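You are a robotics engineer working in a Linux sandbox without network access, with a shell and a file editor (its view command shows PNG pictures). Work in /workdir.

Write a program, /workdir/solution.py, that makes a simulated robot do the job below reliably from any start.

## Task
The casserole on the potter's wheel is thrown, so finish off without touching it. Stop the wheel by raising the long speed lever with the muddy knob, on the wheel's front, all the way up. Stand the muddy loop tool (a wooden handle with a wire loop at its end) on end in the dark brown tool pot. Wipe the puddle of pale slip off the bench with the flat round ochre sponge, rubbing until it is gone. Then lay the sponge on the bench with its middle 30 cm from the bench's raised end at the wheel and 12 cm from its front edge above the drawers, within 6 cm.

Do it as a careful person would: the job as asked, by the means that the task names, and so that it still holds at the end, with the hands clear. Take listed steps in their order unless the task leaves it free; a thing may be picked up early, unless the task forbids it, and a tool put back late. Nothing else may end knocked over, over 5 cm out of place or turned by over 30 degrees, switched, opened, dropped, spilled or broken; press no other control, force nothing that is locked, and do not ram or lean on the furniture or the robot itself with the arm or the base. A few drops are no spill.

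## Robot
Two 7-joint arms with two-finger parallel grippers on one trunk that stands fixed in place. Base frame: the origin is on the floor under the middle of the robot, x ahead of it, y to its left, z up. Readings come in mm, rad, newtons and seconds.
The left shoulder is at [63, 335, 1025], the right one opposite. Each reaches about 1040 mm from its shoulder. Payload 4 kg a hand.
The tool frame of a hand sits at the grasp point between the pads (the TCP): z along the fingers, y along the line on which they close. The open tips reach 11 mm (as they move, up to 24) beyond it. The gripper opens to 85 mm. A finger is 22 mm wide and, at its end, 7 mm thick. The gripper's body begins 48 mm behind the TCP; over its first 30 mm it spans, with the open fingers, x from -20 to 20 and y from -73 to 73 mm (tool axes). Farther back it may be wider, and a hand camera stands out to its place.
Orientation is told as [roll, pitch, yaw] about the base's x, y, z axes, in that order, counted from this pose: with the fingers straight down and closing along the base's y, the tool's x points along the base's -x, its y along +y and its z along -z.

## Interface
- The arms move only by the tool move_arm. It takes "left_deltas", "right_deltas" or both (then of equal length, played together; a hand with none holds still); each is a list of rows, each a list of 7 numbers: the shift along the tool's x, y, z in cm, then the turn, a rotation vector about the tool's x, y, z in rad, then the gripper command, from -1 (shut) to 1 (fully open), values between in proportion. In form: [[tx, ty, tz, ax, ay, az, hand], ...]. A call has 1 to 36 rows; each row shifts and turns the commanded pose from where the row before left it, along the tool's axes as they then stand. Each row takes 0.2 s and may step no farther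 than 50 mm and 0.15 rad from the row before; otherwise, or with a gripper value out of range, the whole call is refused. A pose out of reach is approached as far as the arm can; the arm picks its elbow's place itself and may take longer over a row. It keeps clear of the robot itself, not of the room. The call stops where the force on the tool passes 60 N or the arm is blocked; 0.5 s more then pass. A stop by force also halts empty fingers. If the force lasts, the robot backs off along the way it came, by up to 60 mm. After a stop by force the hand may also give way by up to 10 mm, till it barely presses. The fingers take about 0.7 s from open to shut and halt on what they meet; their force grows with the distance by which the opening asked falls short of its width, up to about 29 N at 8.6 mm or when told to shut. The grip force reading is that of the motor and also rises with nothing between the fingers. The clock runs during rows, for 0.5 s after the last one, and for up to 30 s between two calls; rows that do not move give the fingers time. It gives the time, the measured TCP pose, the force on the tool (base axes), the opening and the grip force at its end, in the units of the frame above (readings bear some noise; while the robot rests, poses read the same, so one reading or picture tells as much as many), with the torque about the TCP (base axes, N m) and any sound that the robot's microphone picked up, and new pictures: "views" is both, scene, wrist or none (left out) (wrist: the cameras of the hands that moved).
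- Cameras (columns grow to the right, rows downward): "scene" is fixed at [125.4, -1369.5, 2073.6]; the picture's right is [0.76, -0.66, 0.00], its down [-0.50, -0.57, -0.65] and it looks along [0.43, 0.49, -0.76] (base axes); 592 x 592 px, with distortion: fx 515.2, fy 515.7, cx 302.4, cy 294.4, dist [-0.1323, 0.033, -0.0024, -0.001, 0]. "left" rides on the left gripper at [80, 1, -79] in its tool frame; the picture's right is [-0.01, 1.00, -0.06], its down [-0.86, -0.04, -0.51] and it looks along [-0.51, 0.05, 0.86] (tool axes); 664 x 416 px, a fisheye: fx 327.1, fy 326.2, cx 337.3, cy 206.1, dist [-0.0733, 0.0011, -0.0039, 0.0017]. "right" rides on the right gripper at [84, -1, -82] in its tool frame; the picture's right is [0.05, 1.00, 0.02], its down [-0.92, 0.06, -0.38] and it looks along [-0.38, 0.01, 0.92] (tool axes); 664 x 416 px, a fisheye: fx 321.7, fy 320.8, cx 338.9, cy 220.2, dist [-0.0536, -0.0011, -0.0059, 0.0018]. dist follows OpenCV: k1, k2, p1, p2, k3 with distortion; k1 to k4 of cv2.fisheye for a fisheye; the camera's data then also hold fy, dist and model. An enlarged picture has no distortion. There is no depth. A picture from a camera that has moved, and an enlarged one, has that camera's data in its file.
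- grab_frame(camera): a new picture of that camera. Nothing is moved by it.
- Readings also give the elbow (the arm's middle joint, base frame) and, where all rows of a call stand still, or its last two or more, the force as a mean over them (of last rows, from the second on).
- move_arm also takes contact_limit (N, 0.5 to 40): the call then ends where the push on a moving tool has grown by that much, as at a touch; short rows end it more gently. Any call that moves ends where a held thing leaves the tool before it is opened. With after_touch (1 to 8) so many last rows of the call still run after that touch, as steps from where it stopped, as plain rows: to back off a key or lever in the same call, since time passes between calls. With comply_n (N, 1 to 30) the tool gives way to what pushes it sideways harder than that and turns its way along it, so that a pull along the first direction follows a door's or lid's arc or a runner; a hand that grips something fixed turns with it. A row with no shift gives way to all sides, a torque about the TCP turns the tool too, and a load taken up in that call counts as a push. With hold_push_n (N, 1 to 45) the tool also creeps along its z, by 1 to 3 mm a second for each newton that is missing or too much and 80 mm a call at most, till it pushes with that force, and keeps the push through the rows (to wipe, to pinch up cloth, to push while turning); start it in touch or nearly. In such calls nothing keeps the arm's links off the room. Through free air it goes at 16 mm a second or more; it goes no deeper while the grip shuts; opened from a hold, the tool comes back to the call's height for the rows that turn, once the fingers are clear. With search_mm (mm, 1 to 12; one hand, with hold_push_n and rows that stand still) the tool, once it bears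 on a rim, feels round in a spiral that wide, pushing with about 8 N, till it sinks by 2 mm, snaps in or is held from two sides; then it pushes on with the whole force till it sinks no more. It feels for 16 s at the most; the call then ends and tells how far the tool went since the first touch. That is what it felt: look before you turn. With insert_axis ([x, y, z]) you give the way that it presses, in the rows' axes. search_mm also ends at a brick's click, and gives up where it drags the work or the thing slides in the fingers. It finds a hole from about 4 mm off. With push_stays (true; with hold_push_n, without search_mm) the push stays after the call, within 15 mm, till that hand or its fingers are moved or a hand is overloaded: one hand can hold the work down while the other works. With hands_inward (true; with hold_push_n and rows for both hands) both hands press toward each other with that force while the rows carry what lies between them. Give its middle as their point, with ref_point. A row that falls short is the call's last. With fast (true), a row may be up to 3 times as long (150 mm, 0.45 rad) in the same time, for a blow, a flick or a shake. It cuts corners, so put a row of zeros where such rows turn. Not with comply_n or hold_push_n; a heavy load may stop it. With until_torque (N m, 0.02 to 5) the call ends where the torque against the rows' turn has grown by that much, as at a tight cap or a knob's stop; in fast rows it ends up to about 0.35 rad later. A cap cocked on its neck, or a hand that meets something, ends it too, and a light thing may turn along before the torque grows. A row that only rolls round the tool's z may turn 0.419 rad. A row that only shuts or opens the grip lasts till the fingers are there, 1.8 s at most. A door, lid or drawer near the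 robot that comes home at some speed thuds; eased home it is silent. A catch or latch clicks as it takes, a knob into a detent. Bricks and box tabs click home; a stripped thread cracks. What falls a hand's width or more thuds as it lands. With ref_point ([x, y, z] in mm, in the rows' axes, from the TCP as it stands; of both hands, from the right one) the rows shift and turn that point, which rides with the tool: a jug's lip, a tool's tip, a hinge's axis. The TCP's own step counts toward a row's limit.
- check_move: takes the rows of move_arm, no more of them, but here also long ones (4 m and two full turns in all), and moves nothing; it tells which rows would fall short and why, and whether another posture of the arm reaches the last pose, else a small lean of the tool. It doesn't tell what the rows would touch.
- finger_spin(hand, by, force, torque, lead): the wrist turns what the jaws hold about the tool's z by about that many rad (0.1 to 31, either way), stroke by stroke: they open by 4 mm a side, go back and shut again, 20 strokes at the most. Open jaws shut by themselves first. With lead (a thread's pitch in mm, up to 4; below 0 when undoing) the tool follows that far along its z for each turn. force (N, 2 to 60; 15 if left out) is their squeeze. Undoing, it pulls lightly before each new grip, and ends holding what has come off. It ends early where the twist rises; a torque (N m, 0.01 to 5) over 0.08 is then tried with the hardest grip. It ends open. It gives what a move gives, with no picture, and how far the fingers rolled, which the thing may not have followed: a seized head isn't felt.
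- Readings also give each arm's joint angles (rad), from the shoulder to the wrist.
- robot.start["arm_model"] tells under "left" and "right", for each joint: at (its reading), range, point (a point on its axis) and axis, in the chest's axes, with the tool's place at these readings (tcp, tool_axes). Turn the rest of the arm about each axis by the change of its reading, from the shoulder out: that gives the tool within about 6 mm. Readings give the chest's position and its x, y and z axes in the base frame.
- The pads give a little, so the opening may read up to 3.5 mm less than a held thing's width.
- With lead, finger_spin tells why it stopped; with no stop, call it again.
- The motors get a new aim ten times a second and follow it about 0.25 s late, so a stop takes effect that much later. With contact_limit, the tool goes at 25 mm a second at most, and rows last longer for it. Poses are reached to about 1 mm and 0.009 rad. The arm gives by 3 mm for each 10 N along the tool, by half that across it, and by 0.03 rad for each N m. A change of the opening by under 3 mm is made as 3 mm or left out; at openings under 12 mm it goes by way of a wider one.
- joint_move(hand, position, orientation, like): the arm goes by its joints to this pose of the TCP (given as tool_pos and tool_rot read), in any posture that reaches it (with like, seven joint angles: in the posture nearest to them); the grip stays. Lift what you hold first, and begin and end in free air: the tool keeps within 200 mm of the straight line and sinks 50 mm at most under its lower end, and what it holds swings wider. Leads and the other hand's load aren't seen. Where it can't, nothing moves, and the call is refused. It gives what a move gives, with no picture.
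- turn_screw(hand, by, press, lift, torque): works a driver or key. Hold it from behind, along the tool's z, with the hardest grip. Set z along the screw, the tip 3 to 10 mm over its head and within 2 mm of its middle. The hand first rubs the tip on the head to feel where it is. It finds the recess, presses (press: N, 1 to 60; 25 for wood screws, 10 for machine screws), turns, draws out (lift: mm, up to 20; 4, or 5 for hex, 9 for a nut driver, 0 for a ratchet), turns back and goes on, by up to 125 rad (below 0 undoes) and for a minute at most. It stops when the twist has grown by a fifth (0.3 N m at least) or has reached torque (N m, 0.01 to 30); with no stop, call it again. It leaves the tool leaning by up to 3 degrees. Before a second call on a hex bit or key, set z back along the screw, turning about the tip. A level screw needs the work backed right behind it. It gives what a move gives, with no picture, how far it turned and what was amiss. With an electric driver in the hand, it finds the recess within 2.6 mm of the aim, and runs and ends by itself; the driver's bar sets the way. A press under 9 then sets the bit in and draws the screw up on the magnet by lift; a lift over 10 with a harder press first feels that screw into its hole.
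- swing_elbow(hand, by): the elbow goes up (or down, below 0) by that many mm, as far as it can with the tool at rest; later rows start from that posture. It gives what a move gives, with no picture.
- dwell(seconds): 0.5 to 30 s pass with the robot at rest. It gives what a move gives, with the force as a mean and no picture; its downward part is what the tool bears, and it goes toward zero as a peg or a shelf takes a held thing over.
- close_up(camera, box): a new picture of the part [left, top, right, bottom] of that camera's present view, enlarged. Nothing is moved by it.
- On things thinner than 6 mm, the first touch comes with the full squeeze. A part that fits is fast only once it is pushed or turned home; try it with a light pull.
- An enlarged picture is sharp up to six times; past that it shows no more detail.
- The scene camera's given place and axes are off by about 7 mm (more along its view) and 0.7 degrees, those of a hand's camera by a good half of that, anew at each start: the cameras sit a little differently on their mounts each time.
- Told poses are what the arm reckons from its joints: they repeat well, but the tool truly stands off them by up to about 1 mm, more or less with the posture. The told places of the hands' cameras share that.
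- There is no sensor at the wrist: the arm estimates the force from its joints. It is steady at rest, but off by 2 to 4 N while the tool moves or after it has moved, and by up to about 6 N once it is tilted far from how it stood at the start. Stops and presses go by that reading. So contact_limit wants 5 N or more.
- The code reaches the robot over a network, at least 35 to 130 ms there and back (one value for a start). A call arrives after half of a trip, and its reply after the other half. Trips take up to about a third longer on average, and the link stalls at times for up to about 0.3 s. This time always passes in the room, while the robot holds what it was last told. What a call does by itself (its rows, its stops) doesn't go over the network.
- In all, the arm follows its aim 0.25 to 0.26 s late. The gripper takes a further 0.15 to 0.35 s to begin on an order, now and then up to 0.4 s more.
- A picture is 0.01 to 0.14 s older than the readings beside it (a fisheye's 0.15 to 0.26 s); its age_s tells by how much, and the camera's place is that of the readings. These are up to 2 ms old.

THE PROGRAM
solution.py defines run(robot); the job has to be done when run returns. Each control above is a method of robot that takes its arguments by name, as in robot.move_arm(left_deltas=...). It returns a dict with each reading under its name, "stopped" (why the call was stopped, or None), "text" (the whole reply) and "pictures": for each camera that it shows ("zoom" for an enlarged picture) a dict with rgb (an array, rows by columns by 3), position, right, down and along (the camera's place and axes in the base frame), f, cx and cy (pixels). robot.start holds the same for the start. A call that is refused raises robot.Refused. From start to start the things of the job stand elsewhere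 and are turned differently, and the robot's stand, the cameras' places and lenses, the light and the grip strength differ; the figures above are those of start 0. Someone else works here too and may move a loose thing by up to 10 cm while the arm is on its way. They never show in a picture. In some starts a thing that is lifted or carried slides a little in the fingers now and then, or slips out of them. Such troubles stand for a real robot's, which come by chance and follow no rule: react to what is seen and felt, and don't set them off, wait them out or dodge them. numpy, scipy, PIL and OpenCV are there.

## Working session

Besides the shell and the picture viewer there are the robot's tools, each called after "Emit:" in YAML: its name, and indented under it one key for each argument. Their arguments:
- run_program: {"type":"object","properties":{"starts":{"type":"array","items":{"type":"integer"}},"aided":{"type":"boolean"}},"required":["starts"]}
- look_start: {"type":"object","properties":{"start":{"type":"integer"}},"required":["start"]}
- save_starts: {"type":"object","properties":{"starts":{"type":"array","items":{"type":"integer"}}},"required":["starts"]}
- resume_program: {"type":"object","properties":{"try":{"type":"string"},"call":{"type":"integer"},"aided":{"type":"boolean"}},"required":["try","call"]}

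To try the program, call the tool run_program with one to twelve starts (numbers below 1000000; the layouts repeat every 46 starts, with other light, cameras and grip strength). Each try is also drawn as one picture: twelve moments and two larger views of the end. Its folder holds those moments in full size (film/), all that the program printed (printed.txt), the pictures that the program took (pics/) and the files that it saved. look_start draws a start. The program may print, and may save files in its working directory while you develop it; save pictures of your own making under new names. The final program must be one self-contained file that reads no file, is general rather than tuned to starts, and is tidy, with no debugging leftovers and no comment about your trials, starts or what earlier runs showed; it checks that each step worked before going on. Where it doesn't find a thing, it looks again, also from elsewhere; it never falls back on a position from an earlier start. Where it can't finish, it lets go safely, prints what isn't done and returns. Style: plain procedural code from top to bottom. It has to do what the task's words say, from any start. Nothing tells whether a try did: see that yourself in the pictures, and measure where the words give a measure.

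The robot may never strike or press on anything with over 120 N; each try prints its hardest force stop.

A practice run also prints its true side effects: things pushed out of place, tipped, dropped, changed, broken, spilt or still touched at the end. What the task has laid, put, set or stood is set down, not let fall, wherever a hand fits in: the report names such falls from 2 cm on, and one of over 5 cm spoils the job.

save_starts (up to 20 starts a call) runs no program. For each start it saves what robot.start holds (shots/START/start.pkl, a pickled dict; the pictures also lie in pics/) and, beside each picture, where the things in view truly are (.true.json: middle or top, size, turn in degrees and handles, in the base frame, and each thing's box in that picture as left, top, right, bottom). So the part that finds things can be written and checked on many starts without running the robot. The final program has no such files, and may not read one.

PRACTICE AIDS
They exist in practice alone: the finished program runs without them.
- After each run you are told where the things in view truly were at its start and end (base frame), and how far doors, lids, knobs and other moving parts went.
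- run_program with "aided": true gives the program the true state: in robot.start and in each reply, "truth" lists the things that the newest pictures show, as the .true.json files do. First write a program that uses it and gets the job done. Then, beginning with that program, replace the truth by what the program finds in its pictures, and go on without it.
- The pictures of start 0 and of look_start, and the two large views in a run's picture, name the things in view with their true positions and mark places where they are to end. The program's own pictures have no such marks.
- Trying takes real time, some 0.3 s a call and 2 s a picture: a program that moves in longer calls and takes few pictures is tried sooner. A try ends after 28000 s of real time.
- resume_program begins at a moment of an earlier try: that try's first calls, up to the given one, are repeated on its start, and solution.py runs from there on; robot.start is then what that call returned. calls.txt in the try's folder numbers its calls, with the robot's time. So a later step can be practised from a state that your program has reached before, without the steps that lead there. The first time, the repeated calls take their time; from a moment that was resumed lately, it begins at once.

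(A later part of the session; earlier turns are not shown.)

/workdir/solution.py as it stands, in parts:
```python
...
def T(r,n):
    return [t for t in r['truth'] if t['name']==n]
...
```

View /workdir/my/m.png

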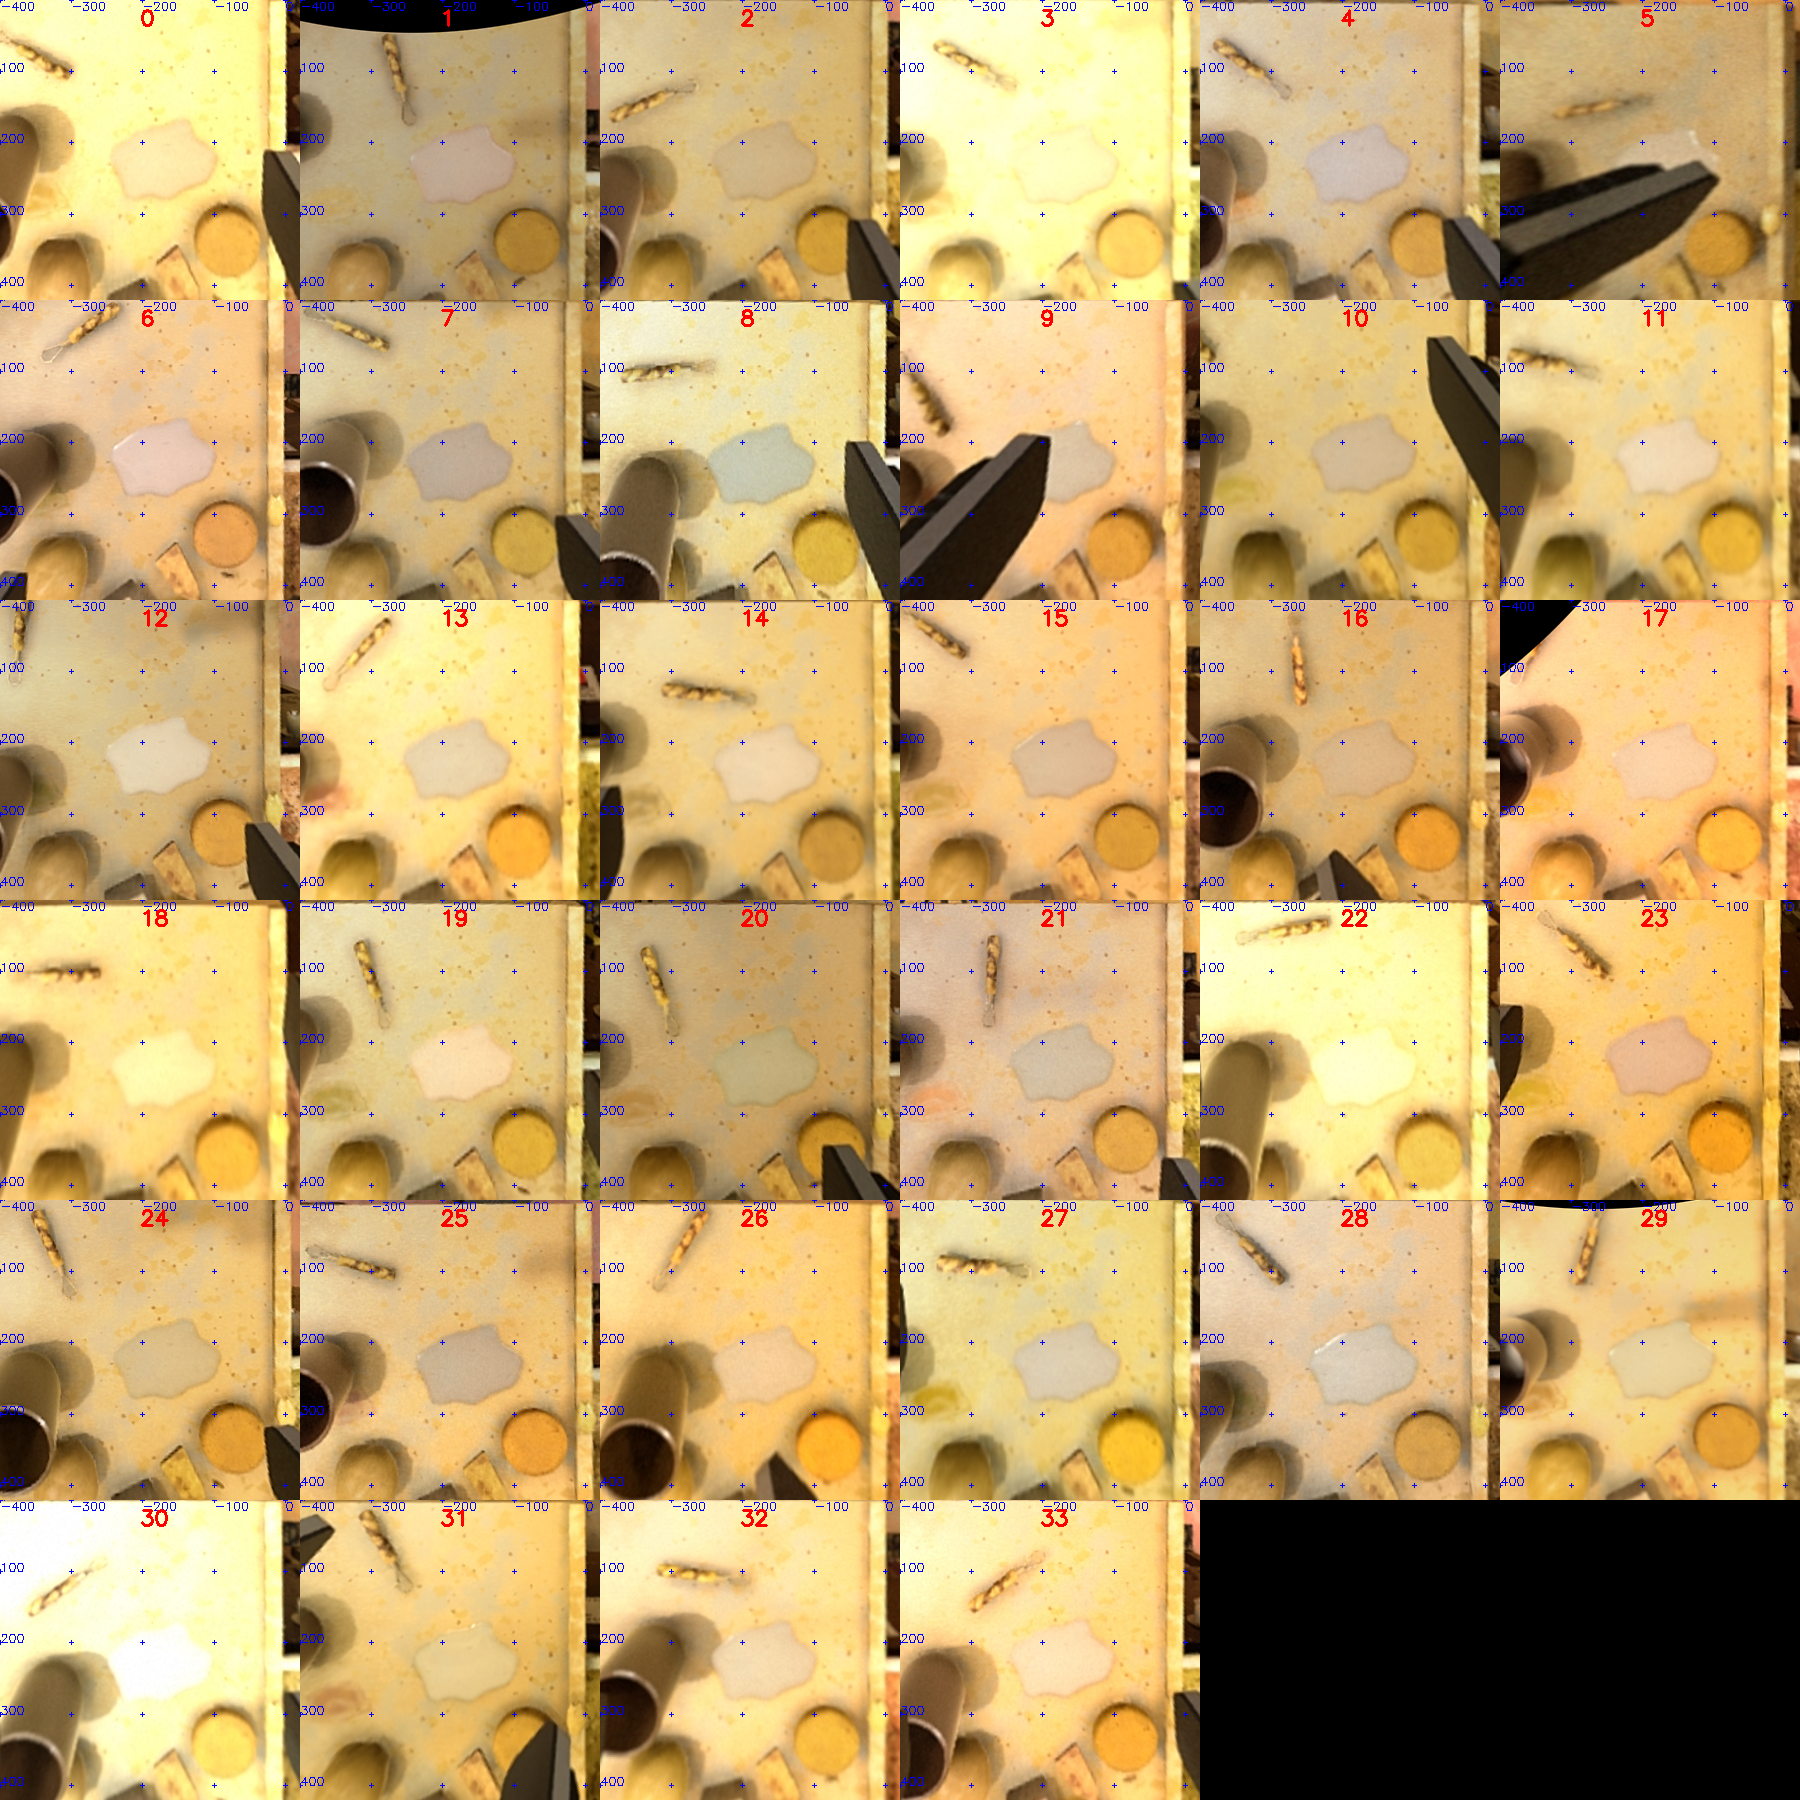

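```bash
cd /workdir; mkdir -p src; cat > kt.py <<'E'
import pickle,numpy as np,re
from scipy.spatial.transform import Rotation as Rot
np.set_printoptions(precision=2,suppress=True,linewidth=200)
def fk(m,q):
    R=np.eye(3);t=np.zeros(3);A=[];P=[]
    for i in range(7):
        a=np.array(m['axis'][i]);p=np.array(m['point'][i])
        A.append(R@a);P.append(R@p+t)
        Ri=Rot.from_rotvec(a*(q[i]-m['at'][i])).as_matrix()
        t=t+R@(p-Ri@p);R=R@Ri
    return R@m['tcp']+t,R@np.array(m['tool_axes']).T,np.array(A),np.array(P)
def track(m,q,q1,W=np.ones(7)):
    p0,R0,*_=fk(m,q);p1,R1,*_=fk(m,q1);rv=Rot.from_matrix(R1@R0.T).as_rotvec();q=np.array(q)
    for s in list(np.linspace(0,1,40))+[1]*5:
        p,R,A,P=fk(m,q)
        e=np.r_[(p0+(p1-p0)*s-p)/1000,(Rot.from_rotvec(rv*s)*Rot.from_matrix(R0@R.T)).as_rotvec()]
        J=np.r_[np.cross(A,p-P).T/1000,A.T]
        q=q+W*(J.T@np.linalg.solve((J*W)@J.T+1e-4*np.eye(6),e))
    return q
def seq(s,h,qs):
    m=pickle.load(open(f'shots/{s}/start.pkl','rb'))['arm_model'][h]
    q=m['at']
    for q1 in qs:
        qq=track(m,q,q1);print(np.array(q1),qq-q1,np.linalg.norm(fk(m,qq)[3][3]-fk(m,q1)[3][3]).round());q=q1
seq(1,'right',[[-0.007, 0.853, -0.744, 1.407, 0.604, 1.117, 2.307],[-0.51, 0.49, -0.873, 2.154, 0.564, 0.74, 2.403]])
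seq(1,'left',[[0.209, 0.368, -0.037, 2.169, 0.021, 0.604, 2.882],[0.536, 0.922, 0.302, 2.456, 0.274, -0.504, 2.501]])
seq(7,'right',[[-0.216, 0.988, -0.958, 1.41, 0.229, 0.716, 2.594],[-0.059, 0.848, -0.579, 1.424, -0.293, 0.717, 1.405],[0.133, 0.775, -0.216, 1.443, -0.679, 0.805, 0.106],[0.145, 0.349, 0.108, 1.581, -0.037, 1.211, -0.03]])
seq(7,'left',[[-0.468, 0.803, -0.386, 2.389, -0.084, -0.785, 0.393],[-0.302, 1.676, -0.278, 2.072, 0.19, -1.707, 0.408],[-0.517, 1.477, 0.302, 0.979, 1.815, -1.503, -0.634]])
seq(7,'left',[[-0.37, 1.815, -0.468, 1.841, 0.246, -1.433, 0.646],[-0.351, 1.705, -0.496, 2.044, 0.176, -1.541, 0.665],[-0.447, 0.747, -0.672, 2.246, -0.794, -0.504, 0.99]])
seq(7,'right',[[0.049, 0.737, -0.391, 0.946, 0.265, 1.501, 1.115],[0.319, 1.405, -0.037, 0.271, 0.038, 1.466, -0.422],[0.229, 1.002, -0.051, 1.215, 0.056, 0.929, -0.384]])
for s in range(34):
    m=pickle.load(open(f'shots/{s}/start.pkl','rb'))['arm_model'];print(s,np.array(m['left']['at']),np.array(m['right']['at']))
E
python kt.py
```

```text
[-0.01  0.85 -0.74  1.41  0.6   1.12  2.31] [-0.  0. -0. -0.  0.  0. -0.] 0.0
[-0.51  0.49 -0.87  2.15  0.56  0.74  2.4 ] [ 0. -0.  0.  0. -0. -0.  0.] 1.0
[ 0.21  0.37 -0.04  2.17  0.02  0.6   2.88] [ 0.05 -0.    0.06  0.   -0.04  0.    0.04] 7.0
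[ 0.54  0.92  0.3   2.46  0.27 -0.5   2.5 ] [-0.12 -0.02 -0.17 -0.   -0.25  0.02  0.28] 42.0
[-0.22  0.99 -0.96  1.41  0.23  0.72  2.59] [ 0.   -0.    0.01  0.   -0.01 -0.    0.01] 2.0
[-0.06  0.85 -0.58  1.42 -0.29  0.72  1.41] [-0.    0.   -0.01 -0.    0.01 -0.   -0.01] 1.0
[ 0.13  0.78 -0.22  1.44 -0.68  0.81  0.11] [ 0.01 -0.    0.01  0.   -0.01  0.    0.01] 2.0
[ 0.14  0.35  0.11  1.58 -0.04  1.21 -0.03] [ 0.01 -0.    0.01  0.   -0.    0.    0.  ] 1.0
[-0.47  0.8  -0.39  2.39 -0.08 -0.79  0.39] [ 0.1  -0.03  0.13  0.   -3.05  1.57  3.  ] 32.0
[-0.3   1.68 -0.28  2.07  0.19 -1.71  0.41] [-0.  0. -0. -0.  0.  0.  0.] 1.0
[-0.52  1.48  0.3   0.98  1.81 -1.5  -0.63] [ 0.01  0.    0.02  0.   -0.02 -0.01  0.  ] 4.0
[-0.37  1.81 -0.47  1.84  0.25 -1.43  0.65] [-0.81  0.88 -0.83 -0.01  0.14  0.56  1.55] 422.0
[-0.35  1.71 -0.5   2.04  0.18 -1.54  0.67] [-0.02  0.01 -0.02 -0.    0.01  0.01  0.03] 10.0
[-0.45  0.75 -0.67  2.25 -0.79 -0.5   0.99] [ 0.02 -0.01  0.04  0.    0.03  0.02 -0.04] 9.0
[ 0.05  0.74 -0.39  0.95  0.27  1.5   1.11] [-0.    0.   -0.01 -0.    0.01  0.   -0.  ] 1.0
[ 0.32  1.41 -0.04  0.27  0.04  1.47 -0.42] [-0.    0.   -0.01 -0.    0.01  0.   -0.  ] 1.0
[ 0.23  1.   -0.05  1.22  0.06  0.93 -0.38] [-0.  0. -0. -0.  0.  0. -0.] 1.0
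0 [ 0.57  0.42 -0.06  0.99  0.03  1.73  2.52] [-1.01  0.55 -1.59  1.59  0.55  1.56  2.56]
1 [ 0.63  0.23 -0.1   1.33  0.02  1.58  2.41] [-0.52  0.38 -0.97  1.41  0.31  1.51  2.71]
2 [-0.74  0.63 -1.54  1.45  0.63  1.65  2.41] [ 0.27  0.37 -0.43  1.24  0.15  1.55  2.47]
3 [ 0.2   0.33 -0.44  1.22  0.14  1.63  2.53] [-0.84  0.57 -1.57  1.42  0.58  1.7   2.5 ]
4 [-0.22  0.38 -0.65  1.4   0.23  1.43  2.72] [-0.21  0.2  -0.7   1.42  0.13  1.57  2.66]
5 [-0.01  0.25 -0.57  1.3   0.14  1.62  2.6 ] [-0.59  0.28 -1.22  1.39  0.27  1.65  2.55]
6 [-0.42  0.18 -0.85  1.55  0.13  1.47  2.7 ] [ 0.06  0.36 -0.61  1.45  0.21  1.39  2.46]
7 [ 0.07  0.32 -0.56  1.4   0.17  1.47  2.52] [-0.39  0.43 -0.89  1.44  0.34  1.42  2.63]
8 [ 0.12  0.39 -0.59  1.41  0.22  1.4   2.43] [-0.83  0.59 -1.46  1.61  0.59  1.47  2.47]
9 [-0.15  0.2  -0.26  1.44  0.05  1.51  3.03] [ 0.71  0.34 -0.09  1.52  0.03  1.28  2.34]
10 [-0.25  0.44 -0.76  1.41  0.31  1.41  2.62] [-0.21  0.23 -0.72  1.52  0.15  1.45  2.63]
11 [-0.08  0.21 -0.57  1.42  0.11  1.54  2.65] [ 0.66  0.19 -0.02  1.35  0.01  1.6   2.46]
12 [-0.67  0.47 -1.18  1.56  0.43  1.41  2.6 ] [ 0.    0.57 -0.69  1.25  0.35  1.44  2.48]
13 [ 0.57  0.48 -0.15  0.87  0.07  1.79  2.45] [ 1.93 -0.48  1.14  1.58  0.44  1.76  2.39]
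14 [ 0.13  0.33 -0.53  1.3   0.17  1.55  2.5 ] [-0.63  0.29 -1.21  1.56  0.27  1.49  2.55]
15 [ 0.3   0.37 -0.37  1.22  0.13  1.57  2.48] [-0.38  0.15 -0.78  1.54  0.1   1.5   2.75]
16 [ 0.84  0.65  0.08  1.   -0.05  1.5   2.36] [-0.44  0.02  0.15  1.68 -0.    1.44 -2.56]
17 [ 0.9   0.46  0.02  0.99 -0.01  1.7   2.26] [ 0.12  0.37  0.84  1.4  -0.28  1.49 -2.43]
18 [-0.23  0.25 -0.8   1.36  0.18  1.61  2.59] [-0.39  0.29 -1.03  1.43  0.25  1.56  2.52]
19 [-0.    0.2  -0.48  1.37  0.09  1.59  2.67] [ 0.    0.34 -0.68  1.38  0.21  1.49  2.48]
20 [ 0.46  0.16 -0.22  1.38  0.03  1.61  2.47] [ 0.86  0.4   1.4   1.64 -0.4   1.44 -2.56]
21 [ 0.19  0.35 -0.49  1.24  0.16  1.6   2.49] [-0.72  0.55 -1.39  1.48  0.54  1.55  2.5 ]
22 [-0.01  0.23 -0.53  1.42  0.12  1.52  2.63] [ 0.07  0.35 -0.59  1.47  0.2   1.37  2.48]
23 [ 0.17  0.33 -0.49  1.26  0.16  1.59  2.51] [-0.07  0.32 -0.69  1.52  0.2   1.38  2.51]
24 [ 0.13  0.39 -0.57  1.42  0.21  1.39  2.44] [ 2.22 -0.78  1.38  1.69  0.77  1.61  2.27]
25 [ 0.29  0.38 -0.37  1.36  0.14  1.42  2.48] [-0.61  0.54 -1.31  1.39  0.52  1.59  2.5 ]
26 [ 0.79  0.66 -0.06  0.97  0.04  1.51  2.3 ] [-0.41  0.01  0.13  1.68  0.    1.45 -2.6 ]
27 [-0.28  0.52 -0.92  1.37  0.41  1.45  2.52] [-0.02  0.36 -0.69  1.48  0.23  1.39  2.45]
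28 [ 0.08  0.25 -0.47  1.3   0.11  1.62  2.62] [-0.39  0.34 -1.1   1.43  0.3   1.55  2.46]
29 [-0.09  0.26 -0.66  1.43  0.16  1.5   2.57] [-0.62  0.53 -1.27  1.45  0.51  1.53  2.51]
30 [ 0.65  0.22 -0.06  1.31  0.01  1.61  2.44] [-0.49  0.53 -1.14  1.44  0.48  1.47  2.5 ]
31 [-0.34  0.53 -1.    1.37  0.44  1.47  2.5 ] [ 0.2   0.34 -0.45  1.31  0.15  1.53  2.5 ]
32 [-0.07  0.42 -0.52  1.38  0.21  1.4   2.69] [ 0.01  0.3  -0.59  1.43  0.17  1.46  2.54]
33 [-0.23  0.27 -0.79  1.56  0.2   1.39  2.56] [-0.    0.37 -0.72  1.42  0.24  1.43  2.43]
```

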